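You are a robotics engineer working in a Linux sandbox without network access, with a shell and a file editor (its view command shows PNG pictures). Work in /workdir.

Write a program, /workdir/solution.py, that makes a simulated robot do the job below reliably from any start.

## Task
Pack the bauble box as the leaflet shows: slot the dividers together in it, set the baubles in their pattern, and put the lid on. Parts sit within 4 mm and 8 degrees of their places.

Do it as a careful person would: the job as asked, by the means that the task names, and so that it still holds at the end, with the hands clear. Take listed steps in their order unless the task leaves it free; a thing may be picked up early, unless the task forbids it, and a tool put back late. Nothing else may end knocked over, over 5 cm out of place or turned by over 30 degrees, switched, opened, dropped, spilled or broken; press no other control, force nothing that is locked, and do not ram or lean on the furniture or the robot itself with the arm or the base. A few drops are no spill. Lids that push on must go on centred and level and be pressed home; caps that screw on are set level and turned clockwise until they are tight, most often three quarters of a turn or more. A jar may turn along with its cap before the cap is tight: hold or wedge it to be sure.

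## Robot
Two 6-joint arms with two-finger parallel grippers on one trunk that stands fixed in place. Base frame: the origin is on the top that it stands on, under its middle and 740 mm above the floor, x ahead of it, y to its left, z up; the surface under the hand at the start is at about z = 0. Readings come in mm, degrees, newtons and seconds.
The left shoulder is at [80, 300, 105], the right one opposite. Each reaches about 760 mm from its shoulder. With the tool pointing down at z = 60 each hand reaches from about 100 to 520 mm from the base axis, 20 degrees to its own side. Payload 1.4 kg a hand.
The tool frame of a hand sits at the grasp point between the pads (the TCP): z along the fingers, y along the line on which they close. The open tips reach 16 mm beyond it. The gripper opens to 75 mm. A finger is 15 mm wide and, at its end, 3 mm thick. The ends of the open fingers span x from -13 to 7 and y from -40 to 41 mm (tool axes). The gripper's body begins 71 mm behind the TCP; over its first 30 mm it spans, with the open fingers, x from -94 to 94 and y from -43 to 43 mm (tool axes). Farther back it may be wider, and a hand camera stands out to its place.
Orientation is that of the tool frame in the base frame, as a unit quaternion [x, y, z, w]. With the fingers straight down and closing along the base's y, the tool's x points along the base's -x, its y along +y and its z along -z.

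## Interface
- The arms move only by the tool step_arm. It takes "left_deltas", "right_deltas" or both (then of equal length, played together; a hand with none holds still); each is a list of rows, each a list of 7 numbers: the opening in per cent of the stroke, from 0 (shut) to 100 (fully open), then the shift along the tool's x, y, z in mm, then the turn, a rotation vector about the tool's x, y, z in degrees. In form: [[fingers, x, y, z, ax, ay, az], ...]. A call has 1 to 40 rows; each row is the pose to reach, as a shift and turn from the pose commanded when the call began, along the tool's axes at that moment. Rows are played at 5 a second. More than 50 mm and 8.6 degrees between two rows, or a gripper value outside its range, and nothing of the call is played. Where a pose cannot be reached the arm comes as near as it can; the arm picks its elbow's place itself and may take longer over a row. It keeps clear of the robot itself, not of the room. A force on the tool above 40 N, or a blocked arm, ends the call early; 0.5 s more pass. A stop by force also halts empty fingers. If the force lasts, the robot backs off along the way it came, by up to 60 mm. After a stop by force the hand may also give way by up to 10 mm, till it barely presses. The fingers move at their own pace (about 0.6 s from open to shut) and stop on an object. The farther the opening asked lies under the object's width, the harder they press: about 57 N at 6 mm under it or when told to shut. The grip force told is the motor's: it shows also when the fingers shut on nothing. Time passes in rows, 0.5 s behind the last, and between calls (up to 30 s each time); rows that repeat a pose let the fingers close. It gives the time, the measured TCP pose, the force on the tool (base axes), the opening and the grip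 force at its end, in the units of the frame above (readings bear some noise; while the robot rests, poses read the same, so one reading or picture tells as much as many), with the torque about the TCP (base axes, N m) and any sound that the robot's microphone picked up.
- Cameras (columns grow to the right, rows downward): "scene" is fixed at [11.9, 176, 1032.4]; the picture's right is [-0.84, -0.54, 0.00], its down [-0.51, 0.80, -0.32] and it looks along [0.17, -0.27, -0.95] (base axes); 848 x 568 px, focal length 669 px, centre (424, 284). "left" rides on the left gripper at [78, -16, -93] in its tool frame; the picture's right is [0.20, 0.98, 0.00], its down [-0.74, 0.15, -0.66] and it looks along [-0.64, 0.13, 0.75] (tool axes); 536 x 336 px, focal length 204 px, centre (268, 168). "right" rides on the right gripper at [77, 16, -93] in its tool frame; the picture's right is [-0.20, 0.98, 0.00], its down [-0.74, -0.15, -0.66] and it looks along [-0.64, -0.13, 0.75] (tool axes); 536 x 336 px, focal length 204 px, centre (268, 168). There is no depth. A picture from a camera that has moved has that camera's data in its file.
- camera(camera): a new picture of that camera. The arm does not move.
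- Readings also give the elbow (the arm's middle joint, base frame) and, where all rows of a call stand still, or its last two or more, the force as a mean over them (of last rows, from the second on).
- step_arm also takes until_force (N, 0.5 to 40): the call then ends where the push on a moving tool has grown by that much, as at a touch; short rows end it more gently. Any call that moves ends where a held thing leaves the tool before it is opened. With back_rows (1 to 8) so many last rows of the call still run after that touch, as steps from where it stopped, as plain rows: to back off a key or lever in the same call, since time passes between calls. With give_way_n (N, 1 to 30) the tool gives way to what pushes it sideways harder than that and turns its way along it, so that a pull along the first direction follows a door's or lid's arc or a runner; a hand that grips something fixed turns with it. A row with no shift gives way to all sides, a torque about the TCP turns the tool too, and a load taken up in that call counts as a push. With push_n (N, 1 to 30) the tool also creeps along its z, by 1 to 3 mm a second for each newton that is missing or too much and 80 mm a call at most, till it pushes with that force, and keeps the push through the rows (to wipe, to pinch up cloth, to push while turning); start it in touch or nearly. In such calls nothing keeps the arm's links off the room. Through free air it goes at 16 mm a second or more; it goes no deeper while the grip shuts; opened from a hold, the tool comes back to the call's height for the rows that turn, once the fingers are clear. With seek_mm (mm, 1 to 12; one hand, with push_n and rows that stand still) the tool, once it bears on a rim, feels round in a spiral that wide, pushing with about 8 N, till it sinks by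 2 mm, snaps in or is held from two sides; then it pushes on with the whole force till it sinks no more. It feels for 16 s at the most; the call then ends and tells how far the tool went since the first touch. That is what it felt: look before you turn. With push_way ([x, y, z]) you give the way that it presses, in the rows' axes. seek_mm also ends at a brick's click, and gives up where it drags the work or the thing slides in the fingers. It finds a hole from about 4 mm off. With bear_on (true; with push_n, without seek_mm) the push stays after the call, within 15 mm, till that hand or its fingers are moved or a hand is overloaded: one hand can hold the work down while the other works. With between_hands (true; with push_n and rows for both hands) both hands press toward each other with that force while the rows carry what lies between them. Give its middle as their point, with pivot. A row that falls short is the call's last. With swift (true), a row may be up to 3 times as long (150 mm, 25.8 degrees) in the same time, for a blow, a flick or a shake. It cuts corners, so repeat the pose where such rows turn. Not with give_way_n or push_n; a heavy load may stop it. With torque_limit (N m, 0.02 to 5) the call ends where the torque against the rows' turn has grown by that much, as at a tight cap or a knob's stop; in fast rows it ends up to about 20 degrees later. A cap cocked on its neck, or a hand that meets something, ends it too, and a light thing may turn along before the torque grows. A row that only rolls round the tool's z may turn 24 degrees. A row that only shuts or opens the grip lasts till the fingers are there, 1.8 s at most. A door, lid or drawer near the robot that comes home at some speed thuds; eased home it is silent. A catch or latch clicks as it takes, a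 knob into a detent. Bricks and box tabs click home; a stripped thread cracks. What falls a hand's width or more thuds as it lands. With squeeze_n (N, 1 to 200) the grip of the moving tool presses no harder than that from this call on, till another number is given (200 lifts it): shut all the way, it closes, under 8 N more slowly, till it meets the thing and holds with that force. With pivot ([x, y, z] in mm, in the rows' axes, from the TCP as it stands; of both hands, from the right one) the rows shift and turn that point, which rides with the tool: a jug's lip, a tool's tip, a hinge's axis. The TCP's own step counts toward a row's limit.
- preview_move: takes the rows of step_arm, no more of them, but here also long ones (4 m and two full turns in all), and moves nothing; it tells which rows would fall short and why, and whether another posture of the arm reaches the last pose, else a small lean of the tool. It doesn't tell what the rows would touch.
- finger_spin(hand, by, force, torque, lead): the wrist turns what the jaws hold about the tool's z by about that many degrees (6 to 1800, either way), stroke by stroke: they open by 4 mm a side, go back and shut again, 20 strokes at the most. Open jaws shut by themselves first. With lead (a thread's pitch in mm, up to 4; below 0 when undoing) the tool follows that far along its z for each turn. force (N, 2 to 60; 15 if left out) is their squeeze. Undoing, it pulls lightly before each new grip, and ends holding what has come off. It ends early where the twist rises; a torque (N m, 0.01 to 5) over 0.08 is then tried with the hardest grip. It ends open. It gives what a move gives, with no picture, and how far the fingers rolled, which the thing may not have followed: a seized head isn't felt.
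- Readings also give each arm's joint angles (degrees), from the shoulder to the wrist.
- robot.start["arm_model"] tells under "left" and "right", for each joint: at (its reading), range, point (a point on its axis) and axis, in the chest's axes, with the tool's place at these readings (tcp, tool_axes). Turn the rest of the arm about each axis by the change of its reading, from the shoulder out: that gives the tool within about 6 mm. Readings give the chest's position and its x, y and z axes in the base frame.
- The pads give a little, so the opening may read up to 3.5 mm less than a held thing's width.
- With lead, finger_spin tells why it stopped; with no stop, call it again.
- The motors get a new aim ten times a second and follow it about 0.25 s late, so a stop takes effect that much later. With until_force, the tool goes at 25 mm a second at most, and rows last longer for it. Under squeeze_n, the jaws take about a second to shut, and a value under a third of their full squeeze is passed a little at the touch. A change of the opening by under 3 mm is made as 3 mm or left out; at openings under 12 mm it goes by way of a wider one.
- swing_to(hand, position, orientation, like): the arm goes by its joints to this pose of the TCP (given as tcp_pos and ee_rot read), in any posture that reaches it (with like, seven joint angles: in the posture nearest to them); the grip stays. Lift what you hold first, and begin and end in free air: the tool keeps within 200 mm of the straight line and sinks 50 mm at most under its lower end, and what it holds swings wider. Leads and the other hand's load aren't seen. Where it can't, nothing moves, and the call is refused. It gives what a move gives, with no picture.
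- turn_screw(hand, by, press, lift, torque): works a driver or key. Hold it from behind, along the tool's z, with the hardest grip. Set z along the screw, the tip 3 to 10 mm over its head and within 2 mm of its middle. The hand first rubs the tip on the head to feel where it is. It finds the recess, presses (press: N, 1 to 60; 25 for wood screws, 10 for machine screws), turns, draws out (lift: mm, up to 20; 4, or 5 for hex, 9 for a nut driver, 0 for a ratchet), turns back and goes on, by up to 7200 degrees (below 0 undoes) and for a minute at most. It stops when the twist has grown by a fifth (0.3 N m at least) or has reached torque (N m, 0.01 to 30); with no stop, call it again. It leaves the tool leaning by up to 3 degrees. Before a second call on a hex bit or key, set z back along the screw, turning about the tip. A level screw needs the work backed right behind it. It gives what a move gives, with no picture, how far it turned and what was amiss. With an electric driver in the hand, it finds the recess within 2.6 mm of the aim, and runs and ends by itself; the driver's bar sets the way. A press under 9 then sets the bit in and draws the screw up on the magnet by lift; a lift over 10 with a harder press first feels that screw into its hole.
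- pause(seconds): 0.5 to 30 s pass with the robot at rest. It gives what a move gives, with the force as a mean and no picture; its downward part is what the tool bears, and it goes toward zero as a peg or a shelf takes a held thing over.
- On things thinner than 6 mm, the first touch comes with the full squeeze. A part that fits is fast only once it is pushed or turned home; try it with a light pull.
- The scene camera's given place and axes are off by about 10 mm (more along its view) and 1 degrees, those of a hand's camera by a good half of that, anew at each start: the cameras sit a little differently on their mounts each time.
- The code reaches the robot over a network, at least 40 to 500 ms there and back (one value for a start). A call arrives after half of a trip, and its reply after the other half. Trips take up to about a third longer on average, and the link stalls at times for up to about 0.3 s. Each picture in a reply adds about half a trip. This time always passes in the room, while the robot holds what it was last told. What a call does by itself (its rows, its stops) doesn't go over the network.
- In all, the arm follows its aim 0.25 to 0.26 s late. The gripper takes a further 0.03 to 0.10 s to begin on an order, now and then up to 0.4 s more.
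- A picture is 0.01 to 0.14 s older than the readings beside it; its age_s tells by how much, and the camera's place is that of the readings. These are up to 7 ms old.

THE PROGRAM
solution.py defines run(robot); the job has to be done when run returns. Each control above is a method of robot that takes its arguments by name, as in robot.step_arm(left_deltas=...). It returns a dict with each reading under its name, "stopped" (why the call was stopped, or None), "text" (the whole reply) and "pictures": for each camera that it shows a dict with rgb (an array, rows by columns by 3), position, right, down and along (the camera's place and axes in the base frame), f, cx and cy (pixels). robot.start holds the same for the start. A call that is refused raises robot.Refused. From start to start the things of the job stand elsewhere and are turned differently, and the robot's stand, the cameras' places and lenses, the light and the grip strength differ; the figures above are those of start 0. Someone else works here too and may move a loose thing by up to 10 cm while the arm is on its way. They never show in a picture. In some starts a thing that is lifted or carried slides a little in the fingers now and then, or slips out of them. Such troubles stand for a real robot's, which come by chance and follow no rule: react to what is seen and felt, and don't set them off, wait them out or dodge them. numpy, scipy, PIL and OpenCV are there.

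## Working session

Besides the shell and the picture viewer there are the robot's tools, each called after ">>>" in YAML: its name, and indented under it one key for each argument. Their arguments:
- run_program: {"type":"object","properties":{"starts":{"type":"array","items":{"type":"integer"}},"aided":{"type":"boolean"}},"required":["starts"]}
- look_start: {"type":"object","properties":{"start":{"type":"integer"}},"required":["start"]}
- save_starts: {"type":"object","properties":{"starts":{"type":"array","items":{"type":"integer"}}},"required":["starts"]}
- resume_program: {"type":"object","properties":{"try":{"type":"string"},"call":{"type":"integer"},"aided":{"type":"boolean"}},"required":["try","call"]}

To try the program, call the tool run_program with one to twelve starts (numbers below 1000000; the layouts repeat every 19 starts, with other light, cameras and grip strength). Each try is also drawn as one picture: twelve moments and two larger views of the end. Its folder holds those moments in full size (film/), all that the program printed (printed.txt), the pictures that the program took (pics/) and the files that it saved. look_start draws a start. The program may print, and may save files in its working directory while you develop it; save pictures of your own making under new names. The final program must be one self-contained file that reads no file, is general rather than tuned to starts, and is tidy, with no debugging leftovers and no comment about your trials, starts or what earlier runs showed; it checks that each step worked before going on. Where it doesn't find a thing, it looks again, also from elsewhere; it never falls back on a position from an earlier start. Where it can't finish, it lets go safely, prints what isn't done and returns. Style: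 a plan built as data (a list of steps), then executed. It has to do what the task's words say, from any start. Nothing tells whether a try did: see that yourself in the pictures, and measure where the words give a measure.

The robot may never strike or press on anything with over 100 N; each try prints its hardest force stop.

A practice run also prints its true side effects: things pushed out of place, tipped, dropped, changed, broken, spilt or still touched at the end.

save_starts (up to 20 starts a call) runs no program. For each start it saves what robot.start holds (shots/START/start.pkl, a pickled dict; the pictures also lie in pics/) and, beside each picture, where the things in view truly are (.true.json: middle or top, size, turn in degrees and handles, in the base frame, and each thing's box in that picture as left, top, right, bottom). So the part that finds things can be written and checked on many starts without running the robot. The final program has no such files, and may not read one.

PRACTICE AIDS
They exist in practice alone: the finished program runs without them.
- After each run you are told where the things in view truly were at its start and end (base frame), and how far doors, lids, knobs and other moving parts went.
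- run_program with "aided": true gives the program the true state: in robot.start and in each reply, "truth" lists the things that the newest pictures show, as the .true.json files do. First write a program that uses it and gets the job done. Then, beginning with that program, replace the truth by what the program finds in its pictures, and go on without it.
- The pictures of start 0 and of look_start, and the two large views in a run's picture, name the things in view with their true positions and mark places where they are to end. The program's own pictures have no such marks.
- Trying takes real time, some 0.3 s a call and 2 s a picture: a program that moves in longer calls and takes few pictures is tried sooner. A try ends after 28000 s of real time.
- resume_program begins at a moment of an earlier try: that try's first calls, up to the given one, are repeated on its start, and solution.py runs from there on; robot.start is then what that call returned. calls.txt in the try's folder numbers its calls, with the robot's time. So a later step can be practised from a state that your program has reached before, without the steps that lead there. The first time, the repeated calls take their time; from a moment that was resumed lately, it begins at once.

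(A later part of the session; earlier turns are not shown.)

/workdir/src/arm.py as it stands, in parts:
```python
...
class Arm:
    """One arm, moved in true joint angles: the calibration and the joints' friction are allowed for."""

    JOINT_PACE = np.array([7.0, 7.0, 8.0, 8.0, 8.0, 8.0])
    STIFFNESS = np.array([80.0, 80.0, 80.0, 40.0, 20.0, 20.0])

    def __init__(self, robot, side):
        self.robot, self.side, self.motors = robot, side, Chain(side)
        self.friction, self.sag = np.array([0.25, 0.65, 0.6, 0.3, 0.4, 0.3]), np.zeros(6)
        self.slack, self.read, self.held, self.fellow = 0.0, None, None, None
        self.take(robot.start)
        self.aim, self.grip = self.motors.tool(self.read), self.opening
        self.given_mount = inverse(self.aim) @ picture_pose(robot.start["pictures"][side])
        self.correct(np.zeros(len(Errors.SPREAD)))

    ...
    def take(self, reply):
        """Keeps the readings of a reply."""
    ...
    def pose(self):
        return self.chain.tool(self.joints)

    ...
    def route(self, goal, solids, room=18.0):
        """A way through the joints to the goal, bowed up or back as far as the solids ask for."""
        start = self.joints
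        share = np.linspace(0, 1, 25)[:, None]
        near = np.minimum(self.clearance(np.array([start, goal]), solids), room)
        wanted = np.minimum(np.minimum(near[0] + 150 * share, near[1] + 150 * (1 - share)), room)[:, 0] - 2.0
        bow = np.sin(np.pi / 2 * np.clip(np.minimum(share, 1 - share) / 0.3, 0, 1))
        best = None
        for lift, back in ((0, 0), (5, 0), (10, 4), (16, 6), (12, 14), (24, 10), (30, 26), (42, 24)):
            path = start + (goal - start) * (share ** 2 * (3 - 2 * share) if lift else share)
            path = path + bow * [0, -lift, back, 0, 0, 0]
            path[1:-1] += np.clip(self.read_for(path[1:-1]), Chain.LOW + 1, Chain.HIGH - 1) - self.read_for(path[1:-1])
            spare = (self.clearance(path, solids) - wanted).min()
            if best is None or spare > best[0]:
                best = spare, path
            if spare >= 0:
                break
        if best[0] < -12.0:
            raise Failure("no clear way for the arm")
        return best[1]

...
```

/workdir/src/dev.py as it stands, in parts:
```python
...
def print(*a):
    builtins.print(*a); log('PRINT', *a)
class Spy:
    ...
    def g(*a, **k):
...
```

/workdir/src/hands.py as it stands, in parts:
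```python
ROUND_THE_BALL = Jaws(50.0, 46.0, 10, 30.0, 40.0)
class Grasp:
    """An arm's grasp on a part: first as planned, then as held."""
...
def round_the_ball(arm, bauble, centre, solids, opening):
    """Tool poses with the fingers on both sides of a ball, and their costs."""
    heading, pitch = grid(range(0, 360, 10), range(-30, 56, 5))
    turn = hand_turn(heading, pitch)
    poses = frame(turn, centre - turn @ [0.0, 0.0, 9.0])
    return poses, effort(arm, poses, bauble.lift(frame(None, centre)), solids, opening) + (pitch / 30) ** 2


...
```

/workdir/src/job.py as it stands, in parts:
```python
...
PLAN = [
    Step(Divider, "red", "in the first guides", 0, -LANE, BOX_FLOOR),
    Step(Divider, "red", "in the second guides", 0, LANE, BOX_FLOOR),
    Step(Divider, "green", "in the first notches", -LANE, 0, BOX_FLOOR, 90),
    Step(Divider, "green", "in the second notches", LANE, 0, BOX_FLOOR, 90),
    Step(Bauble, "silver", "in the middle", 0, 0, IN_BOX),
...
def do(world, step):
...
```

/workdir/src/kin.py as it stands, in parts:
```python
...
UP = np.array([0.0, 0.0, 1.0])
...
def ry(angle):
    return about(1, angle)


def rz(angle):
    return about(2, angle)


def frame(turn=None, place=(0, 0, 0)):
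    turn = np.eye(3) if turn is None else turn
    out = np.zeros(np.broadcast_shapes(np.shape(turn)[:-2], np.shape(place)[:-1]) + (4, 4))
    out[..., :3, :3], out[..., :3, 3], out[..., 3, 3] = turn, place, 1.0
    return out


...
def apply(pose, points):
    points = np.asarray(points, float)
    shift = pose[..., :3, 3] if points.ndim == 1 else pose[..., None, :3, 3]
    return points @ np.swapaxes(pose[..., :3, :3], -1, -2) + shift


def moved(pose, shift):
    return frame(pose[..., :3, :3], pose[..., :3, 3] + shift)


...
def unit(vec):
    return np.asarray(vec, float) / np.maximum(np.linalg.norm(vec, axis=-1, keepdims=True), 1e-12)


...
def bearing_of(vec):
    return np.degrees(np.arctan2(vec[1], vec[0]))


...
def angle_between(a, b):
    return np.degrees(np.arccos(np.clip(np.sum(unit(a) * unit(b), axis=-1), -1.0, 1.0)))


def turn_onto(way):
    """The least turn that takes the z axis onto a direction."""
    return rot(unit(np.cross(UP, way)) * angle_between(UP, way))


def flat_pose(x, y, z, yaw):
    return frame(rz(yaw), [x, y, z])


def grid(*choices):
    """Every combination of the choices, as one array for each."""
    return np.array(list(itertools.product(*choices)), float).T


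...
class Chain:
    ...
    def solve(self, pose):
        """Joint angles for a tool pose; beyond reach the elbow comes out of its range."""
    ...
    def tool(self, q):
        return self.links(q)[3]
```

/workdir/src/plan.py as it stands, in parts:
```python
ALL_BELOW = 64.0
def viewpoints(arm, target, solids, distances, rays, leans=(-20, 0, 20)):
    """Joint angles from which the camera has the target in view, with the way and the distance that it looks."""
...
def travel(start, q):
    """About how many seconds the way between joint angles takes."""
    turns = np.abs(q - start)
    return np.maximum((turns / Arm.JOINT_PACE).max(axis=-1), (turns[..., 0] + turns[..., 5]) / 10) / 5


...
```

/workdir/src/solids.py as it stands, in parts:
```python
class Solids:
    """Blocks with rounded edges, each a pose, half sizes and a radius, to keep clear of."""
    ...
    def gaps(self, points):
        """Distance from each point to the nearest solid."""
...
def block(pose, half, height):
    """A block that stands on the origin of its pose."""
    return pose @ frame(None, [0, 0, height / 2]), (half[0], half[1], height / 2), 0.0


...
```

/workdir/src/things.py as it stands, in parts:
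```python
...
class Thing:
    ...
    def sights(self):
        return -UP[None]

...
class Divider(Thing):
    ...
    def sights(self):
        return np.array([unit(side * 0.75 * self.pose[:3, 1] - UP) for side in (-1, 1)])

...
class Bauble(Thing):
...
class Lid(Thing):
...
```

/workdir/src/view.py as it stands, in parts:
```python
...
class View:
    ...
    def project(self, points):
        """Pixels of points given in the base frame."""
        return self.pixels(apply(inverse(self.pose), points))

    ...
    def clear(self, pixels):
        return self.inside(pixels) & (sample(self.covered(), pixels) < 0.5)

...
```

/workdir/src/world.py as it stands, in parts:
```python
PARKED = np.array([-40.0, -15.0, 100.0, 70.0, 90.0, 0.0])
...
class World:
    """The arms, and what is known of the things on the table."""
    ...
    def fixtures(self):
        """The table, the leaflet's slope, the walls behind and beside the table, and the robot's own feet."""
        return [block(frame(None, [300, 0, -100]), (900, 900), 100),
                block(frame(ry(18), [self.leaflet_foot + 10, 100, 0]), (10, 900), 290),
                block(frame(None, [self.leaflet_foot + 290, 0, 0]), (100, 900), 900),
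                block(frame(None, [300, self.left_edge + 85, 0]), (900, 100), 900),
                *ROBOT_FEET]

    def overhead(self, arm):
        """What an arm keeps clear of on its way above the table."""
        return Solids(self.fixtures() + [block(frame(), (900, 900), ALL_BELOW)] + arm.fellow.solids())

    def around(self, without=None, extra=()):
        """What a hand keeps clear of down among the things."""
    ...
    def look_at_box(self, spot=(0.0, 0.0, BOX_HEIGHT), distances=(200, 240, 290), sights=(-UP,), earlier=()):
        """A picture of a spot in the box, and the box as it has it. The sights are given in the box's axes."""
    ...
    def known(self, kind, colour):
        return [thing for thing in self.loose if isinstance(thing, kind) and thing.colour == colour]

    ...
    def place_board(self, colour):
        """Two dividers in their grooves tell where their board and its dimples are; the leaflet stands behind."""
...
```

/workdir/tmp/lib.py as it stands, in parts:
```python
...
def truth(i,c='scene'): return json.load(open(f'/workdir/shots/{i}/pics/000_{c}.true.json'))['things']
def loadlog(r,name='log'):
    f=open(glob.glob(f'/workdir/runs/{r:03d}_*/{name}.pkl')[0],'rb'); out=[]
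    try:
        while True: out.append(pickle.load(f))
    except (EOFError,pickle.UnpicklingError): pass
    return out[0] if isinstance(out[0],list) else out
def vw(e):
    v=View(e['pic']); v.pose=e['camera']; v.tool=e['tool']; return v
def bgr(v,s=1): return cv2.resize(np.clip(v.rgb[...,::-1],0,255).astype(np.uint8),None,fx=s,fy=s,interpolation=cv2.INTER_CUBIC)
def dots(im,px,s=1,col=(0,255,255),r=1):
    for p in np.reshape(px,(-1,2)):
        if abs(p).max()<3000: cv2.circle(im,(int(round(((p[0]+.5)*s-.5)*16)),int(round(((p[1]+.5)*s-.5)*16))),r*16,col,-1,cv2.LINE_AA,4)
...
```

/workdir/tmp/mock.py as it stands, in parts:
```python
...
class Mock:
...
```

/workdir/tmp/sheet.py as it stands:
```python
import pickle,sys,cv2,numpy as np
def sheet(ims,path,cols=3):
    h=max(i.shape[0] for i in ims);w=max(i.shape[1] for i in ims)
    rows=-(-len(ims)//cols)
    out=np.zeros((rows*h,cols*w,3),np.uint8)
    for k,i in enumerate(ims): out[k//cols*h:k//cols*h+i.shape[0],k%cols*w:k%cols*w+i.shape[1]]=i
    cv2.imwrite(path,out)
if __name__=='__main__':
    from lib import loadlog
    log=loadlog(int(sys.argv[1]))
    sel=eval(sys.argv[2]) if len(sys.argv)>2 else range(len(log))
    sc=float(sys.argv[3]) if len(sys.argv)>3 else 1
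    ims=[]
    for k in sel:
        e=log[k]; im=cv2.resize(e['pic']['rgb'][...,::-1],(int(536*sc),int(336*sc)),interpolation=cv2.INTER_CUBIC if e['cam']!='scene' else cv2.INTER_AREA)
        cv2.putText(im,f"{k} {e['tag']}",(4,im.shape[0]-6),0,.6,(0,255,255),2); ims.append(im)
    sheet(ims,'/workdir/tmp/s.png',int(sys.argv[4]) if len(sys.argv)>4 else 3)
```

```bash
cd /workdir && cat runs/013_start0/dev.txt | cut -c1-220 | tail -60; echo ==========; cat runs/913_start5/dev.txt | cut -c1-220 | tail -50; cat tmp/t31.py; cat tmp/lib.py; cat tmp/mock.py
```

```text
 216.9 #111 p27     refit False [ 467.2 -332.     6. ] | est-true [ 0.2 -1.   0. ] tilt 0/0 dyaw 0.0 
 223.1 #115 p27      down [ 0.3 -0.1  1.6]
 224.1 #117 p28     held open 1.5 [-7.2  0.  40.6] | est-true [ 0.5 -1.   0. ] tilt 0/1 dyaw 0.0 fit [-0.8 -0.6  0.1  0.9 -0.6  1. ] sup 0.92 [ 3  0 18 22  6  0]
 227.0 #118 p28   pick None right the green divider cost 6 rel 0 open 1.4 [  1.   33.7  66.7  81.1  89.9 -88.1]
 229.8 #120 p29     held open 1.4 [-7.2  0.  40.6] | est-true [0.5 0.6 0.4] tilt 0/0 dyaw 0.3 fit [-0.3 -0.1  0.   0.7 -0.3  0.6] sup 0.84 [ 6  0 20 19  2  0]
 229.8 #120 p29   over True [ 55.4   5.3 103.2  72.1  88.7 -88.9]
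 242.5 #128 p29       press [256.4 -86.1  45.3] after [256.9 -86.   46. ]
 242.5 #128 p29   slide_home True
 247.9 #132 p30   sits True (array([-1.5, -1.2]), np.float64(0.9574468085106383)) SLOT| est-true [1.1 0.8 0. ] tilt 0/0 dyaw 0.0
 247.9 #132 p30 STEP green divider in the second notches True
 252.2 #135 p31     refit True [ 172.2 -110.3   22.1] | est-true [ -0.2 223.7  -0.6] tilt 125/0 raw 125 ev -0.01 False 1.0 0.37 0.51
 263.5 #138 p32     refit True [ 172.2 -110.3   22.1] | est-true [ -0.2 223.7  -0.6] tilt 125/0 raw 125 ev -0.01 False 0.17 0.5 0.11
 268.4 #140 p33     refit True [ 172.2 -110.3   22.1] | est-true [ -0.2 223.7  -0.6] tilt 125/0 raw 125 ev -0.01 False 0.37 0.14 0.22
 268.4 #140 p33   inspect the silver bauble True [ 172.2 -110.3   22.1] | est-true [ -0.2 223.7  -0.6] tilt 125/0
 268.4 #140 p33   relay False
 268.4 #140 p33 PRINT silver bauble in the middle: no hand can take the silver bauble to its place
 273.9 #142 p34     refit True [ 172.2 -110.3   22.1] | est-true [ -0.2 223.7  -0.6] tilt 125/0 raw 125 ev -0.01 False 0.18 0.55 0.09
 278.8 #144 p35     refit True [ 172.2 -110.3   22.1] | est-true [ -0.2 223.7  -0.6] tilt 125/0 raw 125 ev -0.01 False 0.37 0.09 0.28
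 281.8 #146 p36     refit True [ 172.2 -110.3   22.1] | est-true [ -0.2 223.7  -0.6] tilt 125/0 raw 125 ev -0.01 False 0.25 0.6 0.04
 281.8 #146 p36   inspect the silver bauble True [ 172.2 -110.3   22.1] | est-true [ -0.2 223.7  -0.6] tilt 125/0
 281.8 #146 p36   relay False
 281.8 #146 p36 PRINT silver bauble in the middle: no hand can take the silver bauble to its place
 287.1 #148 p37     refit True [ 172.2 -110.3   22.1] | est-true [ -0.2 223.7  -0.6] tilt 125/0 raw 125 ev -0.01 False 0.17 0.6 0.1
 292.0 #150 p38     refit True [ 172.2 -110.3   22.1] | est-true [ -0.2 223.7  -0.6] tilt 125/0 raw 125 ev -0.01 False 0.37 0.14 0.19
 295.0 #152 p39     refit True [ 172.2 -110.3   22.1] | est-true [ -0.2 223.7  -0.6] tilt 125/0 raw 125 ev -0.01 False 0.25 0.4 0.03
 295.0 #152 p39   inspect the silver bauble True [ 172.2 -110.3   22.1] | est-true [ -0.2 223.7  -0.6] tilt 125/0
 295.0 #152 p39   relay False
 295.0 #152 p39 PRINT silver bauble in the middle: no hand can take the silver bauble to its place
 300.3 #154 p40     refit True [ 172.2 -110.3   22.1] | est-true [ -0.2 223.7  -0.6] tilt 125/0 raw 125 ev -0.01 False 0.18 0.27 0.14
 305.1 #156 p41     refit True [ 172.2 -110.3   22.1] | est-true [ -0.2 223.7  -0.6] tilt 125/0 raw 125 ev -0.01 False 0.37 0.05 0.2
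 308.2 #158 p42     refit True [ 172.2 -110.3   22.1] | est-true [ -0.2 223.7  -0.6] tilt 125/0 raw 125 ev -0.01 False 0.25 0.33 0.04
 308.2 #158 p42   inspect the silver bauble True [ 172.2 -110.3   22.1] | est-true [ -0.2 223.7  -0.6] tilt 125/0
 308.2 #158 p42   relay False
 308.2 #158 p42 PRINT silver bauble in the middle: no hand can take the silver bauble to its place
 313.5 #160 p43     refit True [ 172.2 -110.3   22.1] | est-true [ -0.2 223.7  -0.6] tilt 125/0 raw 125 ev -0.01 False 0.18 0.27 0.07
 318.3 #162 p44     refit True [ 172.2 -110.3   22.1] | est-true [ -0.2 223.7  -0.6] tilt 125/0 raw 125 ev -0.01 False 0.37 0.09 0.21
 321.3 #164 p45     refit True [ 172.2 -110.3   22.1] | est-true [ -0.2 223.7  -0.6] tilt 125/0 raw 125 ev -0.01 False 0.25 0.53 0.05
 321.3 #164 p45   inspect the silver bauble True [ 172.2 -110.3   22.1] | est-true [ -0.2 223.7  -0.6] tilt 125/0
 321.3 #164 p45   relay False
 321.3 #164 p45 PRINT silver bauble in the middle: no hand can take the silver bauble to its place
 326.7 #166 p46     refit True [ 172.2 -110.3   22.1] | est-true [ -0.2 223.7  -0.6] tilt 125/0 raw 125 ev -0.01 False 0.18 0.64 0.11
 331.5 #168 p47     refit True [ 172.2 -110.3   22.1] | est-true [ -0.2 223.7  -0.6] tilt 125/0 raw 125 ev -0.01 False 0.37 0.14 0.21
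 334.6 #170 p48     refit True [ 172.2 -110.3   22.1] | est-true [ -0.2 223.7  -0.6] tilt 125/0 raw 125 ev -0.01 False 0.25 0.47 0.05
 334.6 #170 p48   inspect the silver bauble True [ 172.2 -110.3   22.1] | est-true [ -0.2 223.7  -0.6] tilt 125/0
 334.6 #170 p48   relay False
 334.6 #170 p48 PRINT silver bauble in the middle: no hand can take the silver bauble to its place
 339.9 #172 p49     refit True [ 172.2 -110.3   22.1] | est-true [ -0.2 223.7  -0.6] tilt 125/0 raw 125 ev -0.01 False 0.18 0.64 0.09
 344.8 #174 p50     refit True [ 172.2 -110.3   22.1] | est-true [ -0.2 223.7  -0.6] tilt 125/0 raw 125 ev -0.01 False 0.37 0.09 0.28
 347.7 #176 p51     refit True [ 172.2 -110.3   22.1] | est-true [ -0.2 223.7  -0.6] tilt 125/0 raw 125 ev -0.01 False 0.25 0.33 0.03
 347.7 #176 p51   inspect the silver bauble True [ 172.2 -110.3   22.1] | est-true [ -0.2 223.7  -0.6] tilt 125/0
 347.7 #176 p51   relay False
 347.7 #176 p51 PRINT silver bauble in the middle: no hand can take the silver bauble to its place
 353.0 #178 p52     refit True [ 172.2 -110.3   22.1] | est-true [ -0.2 223.7  -0.6] tilt 125/0 raw 125 ev -0.01 False 0.2 0.5 0.09
 357.9 #180 p53     refit True [ 172.2 -110.3   22.1] | est-true [ -0.2 223.7  -0.6] tilt 125/0 raw 125 ev -0.01 False 0.25 0.53 0.04
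 360.6 #182 p54     refit True [ 172.2 -110.3   22.1] | est-true [ -0.2 223.7  -0.6] tilt 125/0 raw 125 ev -0.01 False 0.38 0.13 0.15
 360.6 #182 p54   inspect the silver bauble True [ 172.2 -110.3   22.1] | est-true [ -0.2 223.7  -0.6] tilt 125/0
 360.6 #182 p54   relay False
 360.6 #182 p54 PRINT silver bauble in the middle: no hand can take the silver bauble to its place
 360.6 #182 p54 STEP silver bauble in the middle False
 366.7 #183 p54 PRINT not done: ['silver bauble in the middle', 'gold bauble at the first side', 'gold bauble at the second side', 'gold bauble at the third side', 'gold bauble at the fourth side', 'red bauble in the fir
==========
 133.9 #68 p21   over True [ 46.3  25.7  78.1  76.9  89.  -50.7]
 145.2 #75 p21       press [330.8  64.6  43.2] after [330.9  64.8  44.1]
 145.2 #75 p21   slide_home True
 151.2 #79 p22   sits True (array([0.2, 0.3]), np.float64(1.0)) SLOT| est-true [-0.3 -0.1  0. ] tilt 0/0 dyaw 0.0
 151.2 #79 p22 STEP red divider in the second guides True
 159.4 #83 p23     refit True [ 412.7 -220.2    6. ] | est-true [ 0.7 -0.2  0. ] tilt 0/0 dyaw 0.0 
 159.4 #83 p23   inspect the green divider True [ 412.7 -220.2    6. ] | est-true [ 0.7 -0.2  0. ] tilt 0/0 dyaw 0.0
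 164.2 #85 p24     refit False [ 412.7 -220.2    6. ] | est-true [ 0.7 -0.2  0. ] tilt 0/0 dyaw 0.0 
 168.3 #87 p24      down [0.3 0.1 0.9]
 169.7 #89 p25     held open 1.5 [ 3.3  0.  40.3] | est-true [ 0.9 -0.2  0. ] tilt 0/0 dyaw -0.1 fit [-0.5 -2.5  0.3  3.3 -0.6  1.7] sup 0.77 [13  0 12 21  9  0]
 172.4 #90 p25   pick None right the green divider cost 7 rel 15 open 1.5 [ 11.2  23.3  81.6  73.1  75.3 -78.4]
 176.8 #92 p26     held open 1.5 [ 3.3  0.  40.3] | est-true [ 0.5 -0.1  0.2] tilt 0/0 dyaw 0.1 fit [-0.2 -1.8  0.3  2.4 -0.3  1.1] sup 0.77 [20  0 12 14  0  0]
 176.8 #92 p26   over True [ 47.8  38.6  57.3  76.  101.9  53.8]
 190.6 #102 p26       press [342.6  27.3  43.6] after [342.4  27.7  44.2]
 190.6 #102 p26   slide_home True
 196.9 #106 p27   sits True (array([0.2, 0.5]), np.float64(0.9215686274509803)) SLOT| est-true [-0.9 -0.3  0. ] tilt 0/0 dyaw 0.0
 196.9 #106 p27 STEP green divider in the first notches True
 201.0 #109 p28     refit True [ 461.1 -220.3    6. ] | est-true [ 1.1 -0.3  0. ] tilt 0/0 dyaw 0.1 
 201.0 #109 p28   inspect the green divider True [ 461.1 -220.3    6. ] | est-true [ 1.1 -0.3  0. ] tilt 0/0 dyaw 0.1
 205.1 #111 p29     refit False [ 461.1 -220.3    6. ] | est-true [ 1.1 -0.3  0. ] tilt 0/0 dyaw 0.1 
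 210.1 #114 p29      down [ 0.4 -0.1  0.8]
 211.0 #116 p30     held open 1.5 [10.5 -0.  37.7] | est-true [ 1.1 -0.3 -0. ] tilt 0/0 dyaw 0.1 fit [-0.9 -3.7  0.4  5.5 -1.   2.4] sup 0.76 [27  0 10 20 11  0]
 213.8 #117 p30   pick None right the green divider cost 12 rel 25 open 1.5 [  6.1  34.4  66.4  77.8  65.3 -83.4]
 218.3 #119 p31     held open 1.5 [10.5 -0.  37.7] | est-true [0.8 0.6 0.4] tilt 1/1 dyaw 0.3 fit [-0.2 -1.2  0.1  1.9 -0.4  1.6] sup 0.80 [38  0  7 12 10  0]
 218.3 #119 p31   over True [ 53.7  45.4  46.6  75.2 110.9  58.1]
 221.4 #121 p31       line slide_home z 86 miss [ 0.1 -0.1 -5. ] [ 0.4  0.4 -0.3] F [ 1.5  3.7 -0.1]
 229.1 #126 p31       press [349.4  73.3  41.9] after [349.7  73.9  42.6]
 229.1 #126 p31   slide_home True
 234.8 #130 p32     box [355.   51.2   1.3] yaw 83.1 tilt 0.2 lanes 1.6 ([353.0, 50.0, 27.0], 83.0)
 234.8 #130 p32   sits True (array([-0.1, -0.2]), np.float64(0.9245283018867925)) SLOT| est-true [-0.1  0.3  0. ] tilt 0/0 dyaw 0.0
 234.8 #130 p32 STEP green divider in the second notches True
 240.2 #133 p33     refit True [ 136.2 -333.5   18.2] | est-true [-1.2  3.  -0.5] tilt 124/119 raw 124 ev 0.11 True 1.0 0.63 0.81
 240.2 #133 p33   inspect the silver bauble EXC [ 136.2 -333.5   18.2] | est-true [-1.2  3.  -0.5] tilt 124/119
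 240.2 #133 p33 PRINT silver bauble in the middle: no clear way for the arm
 240.2 #133 p33   inspect the silver bauble EXC [ 136.2 -333.5   18.2] | est-true [-1.2  3.  -0.5] tilt 124/119
 240.2 #133 p33 PRINT silver bauble in the middle: no clear way for the arm
 240.2 #133 p33   inspect the silver bauble EXC [ 136.2 -333.5   18.2] | est-true [-1.2  3.  -0.5] tilt 124/119
 240.2 #133 p33 PRINT silver bauble in the middle: no clear way for the arm
 240.2 #133 p33   inspect the silver bauble EXC [ 136.2 -333.5   18.2] | est-true [-1.2  3.  -0.5] tilt 124/119
 240.2 #133 p33 PRINT silver bauble in the middle: no clear way for the arm
 240.2 #133 p33   inspect the silver bauble EXC [ 136.2 -333.5   18.2] | est-true [-1.2  3.  -0.5] tilt 124/119
 240.2 #133 p33 PRINT silver bauble in the middle: no clear way for the arm
 240.2 #133 p33   inspect the silver bauble EXC [ 136.2 -333.5   18.2] | est-true [-1.2  3.  -0.5] tilt 124/119
 240.2 #133 p33 PRINT silver bauble in the middle: no clear way for the arm
 240.2 #133 p33   inspect the silver bauble EXC [ 136.2 -333.5   18.2] | est-true [-1.2  3.  -0.5] tilt 124/119
 240.2 #133 p33 PRINT silver bauble in the middle: no clear way for the arm
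 240.2 #133 p33   inspect the silver bauble EXC [ 136.2 -333.5   18.2] | est-true [-1.2  3.  -0.5] tilt 124/119
 240.2 #133 p33 PRINT silver bauble in the middle: no clear way for the arm
 240.2 #133 p33 STEP silver bauble in the middle False
 243.8 #134 p33 PRINT not done: ['silver bauble in the middle', 'gold bauble at the first side', 'gold bauble at the second side', 'gold bauble at the third side', 'gold bauble at the fourth side', 'red bauble in the fir
"""offline reach check on truth layouts"""
from mock import *
import time
def setup(i):
    r=Mock(i); W=World(r,PLAN); seen={}
    for t in truth(i)+truth(i,'left')+truth(i,'right'): seen[(t['name'],tuple(t['centre']))]=t
    for (n,c),t in seen.items():
        c=np.array(c,float)
        if n=='bauble box': W.box=flat_pose(c[0],c[1],0,t['yaw'])
        if 'divider' in n: W.loose.append(Divider(n.split()[0],flat_pose(c[0],c[1],6,t['yaw'])))
        if n=='window lid': W.loose.append(Lid('pink',flat_pose(c[0],c[1],16,t['yaw'])))
        if n.endswith('bauble'):
            class S: pass
            s=S(); s.colour=n.split()[0]; s.doubt=1; ax=rz(np.random.rand()*360)@ry(t['tilt'])@UP; s.centre=c-3*ax
            b=Bauble(s); b.pose=frame(turn_onto(ax),s.centre); W.loose.append(b)
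    W.place_board('red'); W.place_board('green')
    return W
if __name__=='__main__':
  np.random.seed(0)
  for i in eval(sys.argv[1]):
    W=setup(i); out=f'{i:2d} '; t0=time.time()
    for step in PLAN:
        K=W.known(step.kind,step.colour); goal=W.box@step.place
        if not K: out+=' ?'; continue
        th=min(K,key=lambda t:np.linalg.norm(t.place-goal[:3,3]))
        for k in range(4):
            g=plan_grasp(W,th,goal)
            if step.kind is Bauble and (g is None or th.axis[2]<.99):
                D=[d for d in W.dimples if all(np.linalg.norm(d-t.place)>30 for t in W.loose if t is not th)]
                O=plan_relay(W,th,goal,D)
                if not O: out+=' NORELAY'; break
                g,d=O[0]; p,_=righting(g.arm,th,W.around(th),g.in_hand[:3,2],d); ax=(p@g.in_hand)[:3,2]; tl=angle_between(ax,UP)
                out+=f' [{g.arm.side[0]}{angle_between(th.axis,UP):.0f}>{tl:.0f}]'; th.pose=frame(turn_onto(ax if tl>12 else UP),d)
            else: break
        out+=f' {step.colour[0]}:'+(f'{g.arm.side[0].upper()}{g.cost:.0f}/{angle_between(g.in_hand[:3,2],-UP):.0f}' if g else 'NONE')
        W.loose.remove(th); W.packed[step]=th
    print(out,f'{time.time()-t0:.1f}s')
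import pickle,json,glob,os,sys
for _f in open('/workdir/src/ORDER').read().split():
    if os.path.exists(f'/workdir/src/{_f}'): exec(compile(open(f'/workdir/src/{_f}').read(),_f,'exec'))
from sheet import sheet
np.set_printoptions(precision=2,suppress=True,linewidth=200)
def start(i): return pickle.load(open(f'/workdir/shots/{i}/start.pkl','rb'))
def truth(i,c='scene'): return json.load(open(f'/workdir/shots/{i}/pics/000_{c}.true.json'))['things']
def loadlog(r,name='log'):
    f=open(glob.glob(f'/workdir/runs/{r:03d}_*/{name}.pkl')[0],'rb'); out=[]
    try:
        while True: out.append(pickle.load(f))
    except (EOFError,pickle.UnpicklingError): pass
    return out[0] if isinstance(out[0],list) else out
def vw(e):
    v=View(e['pic']); v.pose=e['camera']; v.tool=e['tool']; return v
def bgr(v,s=1): return cv2.resize(np.clip(v.rgb[...,::-1],0,255).astype(np.uint8),None,fx=s,fy=s,interpolation=cv2.INTER_CUBIC)
def dots(im,px,s=1,col=(0,255,255),r=1):
    for p in np.reshape(px,(-1,2)):
        if abs(p).max()<3000: cv2.circle(im,(int(round(((p[0]+.5)*s-.5)*16)),int(round(((p[1]+.5)*s-.5)*16))),r*16,col,-1,cv2.LINE_AA,4)
def label(im,t): cv2.putText(im,str(t),(4,im.shape[0]-6),0,.55,(0,255,255),2); return im
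"""kinematic stand-in: no pictures, exact joints"""
from lib import *
class Mock:
    class Refused(Exception): pass
    def __init__(s,i):
        s.start=start(i); s.start['truth']=truth(i); s.t=0; s.ch={k:Chain(k) for k in('left','right')}
        s.T={k:s.ch[k].tool(np.delete(s.start[k+'_joint angles'],2)) for k in s.ch}; s.o={k:75. for k in s.ch}
    def reply(s):
        r=dict(t=s.t,stopped=None,text='')
        for k in s.ch: r.update({k+'_joint angles':np.insert(s.ch[k].solve(s.T[k]),2,0),k+'_tcp_pos':s.T[k][:3,3],k+'_opening':s.o[k],k+'_force':[0,0,0]})
        return r
    def swing_to(s,hand,position,orientation,like):
        s.T[hand]=frame(Rotation.from_quat(orientation).as_matrix(),position); s.t+=1.5; return s.reply()
    def step_arm(s,**kw):
        for k in s.ch:
            rows=kw.get(k+'_deltas')
            if rows:
                assert len(rows)<=40
                P=[s.T[k]]+[s.T[k]@twist(np.r_[r[4:],r[1:4]]) for r in rows]
                for a,b in zip(P,P[1:]):
                    o=offset_from(a,b); assert np.linalg.norm(o[:3])<8.6 and np.linalg.norm(o[3:])<50,o
                s.T[k]=P[-1]; s.o[k]=rows[-1][0]*.75; s.t+=.2*len(rows)+.7
        return s.reply()
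    def camera(s,camera): s.t+=.3; return dict(pictures=s.start['pictures'],truth=s.start['truth'],text='')
```

```bash
cd /workdir/tmp && cat > t43.py <<'EOF'
from mock import *
L=loadlog(913); M=loadlog(913,'moves')
print(len(L),len(M))
r=Mock(5); W=World(r,PLAN)
last=M[-2][4]
for s,a in W.arms.items():
    a.take(last); print(s,a.joints)
W.box=L[-1]['box']; W.leaflet_foot=520; W.left_edge=700
th=Bauble('silver',frame(turn_onto(ry(124)@UP),[136.2,-333.5,18.2]),1)
v=vw(L[-1]); sight=unit(th.place-v.pose[:3,3]); print(sight, v.pose[:3,3])
for az in range(0,360,45):
    th.pose=frame(turn_onto(rz(az)@ry(124)@UP),th.place)
    for arm in W.arms.values():
        solids=Solids(W.fixtures()+[block(frame(),(900,900),ALL_BELOW)]+arm.fellow.solids(PARKED))
        q,s,d=viewpoints(arm,th.place,solids,th.DISTANCES,(15,24))
        if not len(q): print(az,arm.side,'none'); continue
        cost=0.5*angle_between(s[:,None],th.sights()).min(axis=1)+0.15*d+3*(travel(arm.joints,q)+travel(arm.fellow.joints,PARKED))+1.2*np.maximum(32-angle_between(s,sight),0)
        k=np.argmin(cost)
        try: arm.route(q[k],solids); ok='ok'
        except Failure: ok='NOROUTE'
        print(az,arm.side,len(q),f'{cost[k]:.0f}',q[k],s[k],d[k],ok)
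a=W.arms['right']
try: a.route(PARKED,W.overhead(a)); print('park ok')
except Failure: print('park fails')
EOF
python3 t43.py; grep -E "known|leaflet" ../runs/913_start5/dev.txt | cut -c1-150
```

```text
33 101
left [-40.28 -15.81 100.78  69.62  89.48   0.85]
right [-26.32  -7.79 123.59  78.94  90.1   -1.49]
[ 0.07 -0.02 -1.  ] [ 124.81 -329.68  190.71]
0 left 24 70 [ 72.69  51.62  35.57  60.1   57.96 -67.8 ] [-0.54 -0.65 -0.54] 240.0 ok
0 right 63 57 [-33.5  -13.61 127.02  83.13 103.19  52.13] [-0.3  -0.29 -0.91] 175.0 NOROUTE
45 left 24 51 [ 72.69  51.62  35.57  60.1   57.96 -67.8 ] [-0.54 -0.65 -0.54] 240.0 ok
45 right 63 49 [-11.37 -21.48 129.93  82.44 110.27  52.38] [-0.09 -0.52 -0.85] 175.0 NOROUTE
90 left 24 44 [71.76 56.89 35.06 49.33 66.67  4.67] [-0.1  -0.84 -0.54] 200.0 ok
90 right 63 43 [ 12.4  -32.26 134.81  83.4  117.36  53.76] [ 0.22 -0.6  -0.77] 175.0 NOROUTE
135 left 24 53 [ 84.04  30.02  76.43  31.41 102.11  43.95] [ 0.46 -0.7  -0.54] 240.0 ok
135 right 63 44 [ 12.4  -32.26 134.81  83.4  117.36  53.76] [ 0.22 -0.6  -0.77] 175.0 NOROUTE
180 left 24 72 [ 84.04  30.02  76.43  31.41 102.11  43.95] [ 0.46 -0.7  -0.54] 240.0 ok
180 right 63 43 [-35.07 -46.88 137.33  77.63  75.1  -49.72] [ 0.55  0.16 -0.82] 175.0 NOROUTE
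225 left 24 89 [76.23 41.72 63.02 31.83 82.97 23.66] [ 0.2  -0.82 -0.54] 200.0 ok
225 right 63 43 [-33.41 -43.56 136.29  80.96  71.86 -68.56] [ 0.46  0.34 -0.82] 175.0 NOROUTE
270 left 24 98 [76.23 41.72 63.02 31.83 82.97 23.66] [ 0.2  -0.82 -0.54] 200.0 ok
270 right 63 53 [-33.41 -43.56 136.29  80.96  71.86 -68.56] [ 0.46  0.34 -0.82] 175.0 NOROUTE
315 left 24 87 [ 72.69  51.62  35.57  60.1   57.96 -67.8 ] [-0.54 -0.65 -0.54] 240.0 ok
315 right 63 64 [ -2.46 -40.2  135.77  83.5   80.24 -78.55] [ 0.1   0.41 -0.91] 175.0 NOROUTE
park ok
  60.1 #29 p12 known the pink lid [266.6 263.7  16. ] | est-true [-0.3  0.5  0. ] tilt 1/1 dyaw 0.1
  60.1 #29 p12 known the red divider [464.  288.8   6. ] | est-true [ 0.  -4.2  0. ] tilt 0/0 dyaw -0.2
  60.1 #29 p12 known the red divider [416.5 291.1   6. ] | est-true [ 0.5 -2.9  0. ] tilt 0/0 dyaw -0.4
  60.1 #29 p12 known the green divider [ 411.3 -219.     6. ] | est-true [-0.7  1.   0. ] tilt 0/0 dyaw 0.9
  60.1 #29 p12 known the green divider [ 461.  -218.1    6. ] | est-true [1.  1.9 0. ] tilt 0/0 dyaw -0.2
  60.1 #29 p12 known the gold bauble [ 230.  -219.5   29.9] | est-true [-0.   0.5 -0.1] tilt 0/0
  60.1 #29 p12 known the gold bauble [ 293.2 -156.3   30. ] | est-true [ 1.2 -0.3 -0. ] tilt 0/0
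  60.1 #29 p12 known the gold bauble [ 165.  -187.    17.8] | est-true [ 1.   1.  -0.2] tilt 0/0
  60.1 #29 p12 known the red bauble [ 292.7 -283.6   29.8] | est-true [ 0.7  0.4 -0.2] tilt 0/0
  60.1 #29 p12 known the red bauble [ 355.5 -218.5   29.8] | est-true [ 1.5  1.5 -0.2] tilt 0/0
  60.1 #29 p12 known the red bauble [ 355.4 -154.4   29.7] | est-true [ 1.4  1.6 -0.3] tilt 0/0
  60.1 #29 p12 known the red bauble [ 292.8 -219.2   29.7] | est-true [ 0.8  0.8 -0.3] tilt 0/0
  60.1 #29 p12 known the gold bauble [ 354.5 -283.4   29.8] | est-true [ 0.5  0.6 -0.2] tilt 0/0
  60.1 #29 p12 known the silver bauble [ 136.6 -336.8   18.3] | est-true [ 1.6 -0.8  4.3] tilt 0/119
  60.1 #29 p12 leaflet 502.2435855628744 left edge 682.0
```

```bash
cd /workdir && python3 - <<'EOF'
import re
p='src/arm.py'; s=open(p).read()
s=s.replace('''    STIFFNESS = np.array([80.0, 80.0, 80.0, 40.0, 20.0, 20.0])
''','''    STIFFNESS = np.array([80.0, 80.0, 80.0, 40.0, 20.0, 20.0])
    BOWS = sorted(itertools.product((-10, 0, 6, 12, 20, 30, 42), (-40, -26, -14, 0, 5, 14, 26)), key=np.linalg.norm)
''')
s=s.replace('''"""A way through the joints to the goal, bowed up or back as far as the solids ask for."""''','''"""A way through the joints to the goal, bowed up, back or out as far as the solids ask for."""''')
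s=s.replace('''for lift, back in ((0, 0), (5, 0), (10, 4), (16, 6), (12, 14), (24, 10), (30, 26), (42, 24)):
            path = start + (goal - start) * (share ** 2 * (3 - 2 * share) if lift else share)''','''for lift, back in self.BOWS:
            path = start + (goal - start) * (share ** 2 * (3 - 2 * share) if lift or back else share)''')
open(p,'w').write(s)
EOF
cd tmp && cat > t44.py <<'EOF'
"""whole job on the kinematic mock, perception replaced by truth"""
from mock import *
import time, builtins
import lib
G=lib.__dict__
class DV:
    def hide(s,p): pass
def look(arm):
    v=DV(); v.pose,v.tool,v.arm=arm.pose@arm.mount,arm.pose,arm; arm.robot.t+=.3; arm.robot.pics+=1; return v
Arm.look=look; World.note=lambda W,v:None; World.see_box=lambda W,v,**k:W.box; World.see_cells=lambda *a:None; World.see_table=lambda *a:None
Grasp.holding=lambda g:True
for K in (Divider,Bauble,Lid):
    K.in_hand=lambda t,v,g:g; K.refit=lambda *a:True
def bref(t,W,v):
    tl=t.tilt; tl=min((0,29,61,90,119),key=lambda x:abs(x-tl)) if tl>7 else 0
    t.pose=frame(turn_onto(rz(bearing_of(t.axis))@ry(tl)@UP),t.place); t.n=getattr(t,'n',0)+1; return True
Bauble.refit=bref; Bauble.sure=lambda t:t.tilt<1 or t.n%2==0
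def sits(t,W,p): W.look_at_box(p[:3,3],t.DISTANCES); return True
for K in (Divider,Bauble,Lid): K.sits=sits
G['empty_dimple']=lambda v,d:d
OUT=[]
_pick=G['pick']
def pk(W,g):
    OUT.append(f"{'~' if g.jaws is ROUND_THE_BALL else ''}{g.thing.colour[0]}{g.arm.side[0].upper()}{g.cost:.0f}"); _pick(W,g)
G['pick']=pk; G['print']=lambda *a:OUT.append('\n     <'+' '.join(map(str,a))+'>')
def setup(i,rng,shake=0):
    r=Mock(i); r.pics=0; W=World(r,PLAN); seen={}
    for t in truth(i)+truth(i,'left')+truth(i,'right'): seen[(t['name'],tuple(t['centre']))]=t
    for (n,c),t in seen.items():
        c=np.array(c,float)
        if n=='bauble box': W.box=flat_pose(c[0],c[1],0,t['yaw'])
        if 'divider' in n: W.loose.append(Divider(n.split()[0],flat_pose(c[0],c[1],6,t['yaw'])))
        if n=='window lid': W.loose.append(Lid('pink',flat_pose(c[0],c[1],16,t['yaw'])))
        if n.endswith('bauble'):
            ax=rz(rng.random()*360)@ry(t['tilt'])@UP
            W.loose.append(Bauble(n.split()[0],frame(turn_onto(ax),c-3*ax),1))
    W.place_board('red'); W.place_board('green'); W.left_edge=max(580,W.boards['red'][1,3]+200 if 'red' in W.boards else 0)
    if shake:
        for _ in range(50):
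            b=moved(W.box,rz(rng.random()*360)@[rng.uniform(60,100),0,0]); old=W.box; W.box=frame(None,[3000,0,0])
            pts=apply(b,grid(*[np.linspace(-72,72,9)]*2,(10,)).T); ok=W.around().gaps(pts).min()>3; W.box=b if ok else old
            if ok: break
    return W
if __name__=='__main__':
  rng=np.random.default_rng(int(sys.argv[2]) if len(sys.argv)>2 else 0)
  for i in eval(sys.argv[1]):
    W=setup(i,rng,len(sys.argv)>3); OUT.clear(); t0=time.time()
    for step in PLAN:
        if not W.known(step.kind,step.colour): OUT.append('?'); continue
        if not do(W,step): OUT.append('FAILED'); break
    builtins.print(i,W.box[:2,3].round(),' '.join(OUT[:40]),f't {W.robot.t:.0f} pics {W.robot.pics} cpu {time.time()-t0:.0f}',flush=True)
EOF
(python3 t44.py "range(0,19,2)" > a.txt 2>&1 &) ; python3 t44.py "range(1,19,2)" > b.txt 2>&1; sleep 20; cat a.txt b.txt | cut -c1-200
```

```text
0 [ 242. -104.] rL6 rL4 
     <red divider in the second guides: the red divider in the second guides doesn't go in> rL4 
     <red divider in the second guides: the red divider in the second guides doesn't go in> rL4 
     <red divider in the second guides: the red divider in the second guides doesn't go in> rL4 
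     <red divider in the second guides: the red divider in the second guides doesn't go in> rL4 
     <red divider in the second guides: the red divider in the second guides doesn't go in> rL4 
     <red divider in the second guides: the red divider in the second guides doesn't go in> rL4 
     <red divider in the second guides: the red divider in the second guides doesn't go in> rL4 
     <red divider in the second guides: the red divider in the second guides doesn't go in> FAILED t 666 pics 69 cpu 3
2 [325. 198.] rL3 rL5 gL7 gL9 sL0 gL0 gL0 gL0 gL1 ~rL87 ~rR8 rL0 rL0 rL0 rL0 pL0 t 499 pics 80 cpu 9
4 [340. 195.] rL3 rL6 gL9 gR10 sL0 gL0 gL0 gL0 gL2 ~rL74 ~rL5 rL0 rL1 rL1 rL1 pL0 t 505 pics 80 cpu 8
6 [308. 183.] rL3 rL6 gL6 gL8 sL0 gL0 gL0 gL0 ~gR63 ~gR4 gL0 rL0 rL0 rL0 rL0 pL0 t 491 pics 80 cpu 9
8 [350. 145.] rL3 rL3 gL9 gR12 sL0 gL0 gL0 gL0 gR1 rL0 rL1 rL0 rR1 pL0 t 473 pics 70 cpu 6
10 [291. 159.] rL2 rL2 gR7 gR7 sL0 gL0 gL0 gR1 ? ~rR22 rL0 rR0 rL1 ~rR86 ~rR10 rL0 pL0 t 563 pics 82 cpu 13
12 [272. 119.] rL2 rL3 gR6 
     <green divider in the first notches: the fingers don't get down to the green divider> gR6 gR5 ~sL62 ~sR7 sL0 gL0 gL0 gL0 ~gR30 ~gR5 gR0 rL0 rL0 rR0 rR0 pL0 t 614 pics 93 cpu 12
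14 [326. 212.] rL3 rL5 gL8 gL11 sL0 gL0 gL0 gL2 gL0 rL1 rL1 rL1 rL0 pL1 t 430 pics 70 cpu 5
16 [270. 130.] rL3 rL3 gL7 gL8 sL0 gL0 gR0 gR4 ? rL0 rL0 rR0 rL1 pL0 t 426 pics 65 cpu 5
18 [321. 178.] rL3 rL3 gL6 gL9 sL0 ~gL6 gL0 gL0 gL0 gL1 rL1 rL0 rL1 ~rR60 ~rR5 rL0 pL1 t 541 pics 87 cpu 13
1 [302. 149.] rL3 rL3 gL9 gR12 
     <green divider in the second notches: the fingers don't get down to the green divider> gR12 sL0 gR0 gL0 gR2 gL0 rR0 rL0 rL0 rR0 pL1 t 503 pics 72 cpu 5
3 [392.  55.] rL3 rL3 gR7 
     <green divider in the first notches: the fingers don't get down to the green divider> gR7 gR6 sL0 gR0 gR1 gL0 ? rL1 rR1 ~rR73 ~rR6 rR0 ? pL2 t 504 pics 73 cpu 8
5 [352.  47.] rL3 rL4 gR6 gR9 
     <silver bauble in the middle: no hand can take the silver bauble to its place> 
     <silver bauble in the middle: no hand can take the silver bauble to its place> 
     <silver bauble in the middle: no hand can take the silver bauble to its place> 
     <silver bauble in the middle: no hand can take the silver bauble to its place> 
     <silver bauble in the middle: no hand can take the silver bauble to its place> 
     <silver bauble in the middle: no hand can take the silver bauble to its place> 
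     <silver bauble in the middle: no hand can take the silver bauble to its place> 
     <silver bauble in the middle: no hand can take the silver bauble to its place> FAILED t 235 pics 36 cpu 6
7 [317. 126.] rL2 rL3 gR7 gR8 sL1 gL0 gL0 gL0 gR0 rL1 ~rR5 rL0 rR0 ~rR17 rR0 pL0 t 542 pics 82 cpu 10
9 [277. 138.] rL3 rL4 gR6 
     <green divider in the first notches: the fingers don't get down to the green divider> gR6 gR8 sL0 gL0 gR0 gL0 ~gR79 ~gR4 gL0 rL0 rL0 rR1 rR2 pL1 t 562 pics 82 cpu 9
11 [261.  35.] rL3 rL3 gR5 gR6 sL25 gR0 gR0 gL0 gR0 ~rR85 ~rR11 rR0 rR0 rR0 ~rR60 ~rR5 rR0 pL1 t 601 pics 90 cpu 15
13 [341. 234.] rL3 rL6 gL8 gL11 sL0 gL0 gL0 gL0 gL1 rL0 rL1 rL0 rL0 pL1 t 425 pics 70 cpu 5
15 [369. 133.] rL3 rL3 gL12 gR10 
     <green divider in the second notches: the fingers don't get down to the green divider> gR10 
     <green divider in the second notches: the fingers don't get down to the green divider> gR10 
     <green divider in the second notches: the fingers don't get down to the green divider> gR10 sL0 gL0 gL0 gL0 gR2 rL1 rL0 ~rR89 ~rR11 rL0 ~rR60 ~rR4 rL1 pL0 t 643 pics 96 cpu 15
17 [271. 139.] rL2 rL4 gR5 
     <green divider in the first notches: the fingers don't get down to the green divider> gR5 gR7 sL0 ~gL125 ~gR19 gL0 gL0 gL0 gL1 ~rL99 ~rR10 rL0 rL0 rR0 ~rR89 ~rR8 rR0 pL0 t 670 pics 103 cpu 17
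```

```bash
cd /workdir/tmp && python3 - <<'EOF'
s=open('mock.py').read()
s=s.replace("                s.T[k]=P[-1]; s.o[k]","""                for p in P[1:]:
                    a=s.ch[k].solve(p); s.q[k]=np.clip(s.q[k],a-s.F,a+s.F)
                s.T[k]=P[-1]; s.o[k]""")
s=s.replace("s.o={k:75. for k in s.ch}","s.o={k:75. for k in s.ch}; s.q={k:s.ch[k].solve(s.T[k]) for k in s.ch}; s.F=np.array([0.25, 0.65, 0.6, 0.3, 0.4, 0.3])")
s=s.replace("np.insert(s.ch[k].solve(s.T[k]),2,0),k+'_tcp_pos':s.T[k][:3,3]","np.insert(s.q[k],2,0),k+'_tcp_pos':s.ch[k].tool(s.q[k])[:3,3]")
s=s.replace("position); s.t+=1.5;","position); s.q[hand]=s.ch[hand].solve(s.T[hand]); s.t+=1.5;")
open('mock.py','w').write(s)
EOF
cat > t45.py <<'EOF'
from t44 import *
rng=np.random.default_rng(0)
W=setup(5,rng)
th=W.known(Bauble,'silver')[0]; print(th.place)
for a in W.arms.values():
    for tl,az in((0,0),):
        solids=W.around(th); P,c=round_the_ball(a,th,th.place,solids,50)
        h,p=grid(range(0,360,10),range(-30,56,5)); ok=np.isfinite(c)
        print(a.side,ok.sum()); 
        for hh in np.unique(h[ok]): print('  ',hh,[(int(pp),int(cc)) for pp,cc in zip(p[ok&(h==hh)],c[ok&(h==hh)])])
for i in range(19):
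    for t in {(t['name'],tuple(t['centre']),t['tilt']) for t in truth(i)+truth(i,'left')+truth(i,'right') if t['name'].endswith('bauble')}:
        d=np.hypot(t[1][0]-60,abs(t[1][1])-300)
        if d<125: print(i,t,round(d))
EOF
python3 t45.py
```

```text
[ 136.71 -334.01   18.45]
left 0
right 0
0 ('silver bauble', (171.0, -332.0, 21.0), 0) 116
0 ('gold bauble', (131.0, -252.0, 21.0), 0) 86
5 ('silver bauble', (135.0, -336.0, 17.0), 119) 83
9 ('silver bauble', (132.0, -198.0, 21.0), 0) 125
11 ('silver bauble', (142.0, -327.0, 21.0), 0) 86
12 ('silver bauble', (136.0, -201.0, 17.0), 119) 125
17 ('gold bauble', (146.0, -232.0, 21.0), 0) 110
```

```bash
cd /workdir/tmp && cat > t46.py <<'EOF'
from lib import *
L=loadlog(913); v=vw(L[-1]); im=bgr(v,2)
for r,z in((48,0),(35,0),(35,60)):
    dots(im,v.project(np.array([60,-300,z])+r*rz(np.arange(0,360,6.))[:,:,0]),2,(0,255,255) if z==0 else (255,0,255))
sc=cv2.imread('/workdir/shots/5/pics/000_scene.png'); 
cv2.imwrite('s.png',np.vstack([im,np.pad(sc,((0,0),(0,im.shape[1]-sc.shape[1]),(0,0)))]))
EOF
python3 t46.py; ls ../runs/913_start5 ../runs/913_start5/film
```

```text
../runs/913_start5:
calls.txt
dev.txt
film
film.png
log.pkl
moves.pkl
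pics
printed.txt
solution.py

../runs/913_start5/film:
00_0s.png
01_13s.png
02_32s.png
03_56s.png
04_90s.png
05_101s.png
06_123s.png
07_139s.png
08_167s.png
09_186s.png
10_220s.png
11_244s.png
```

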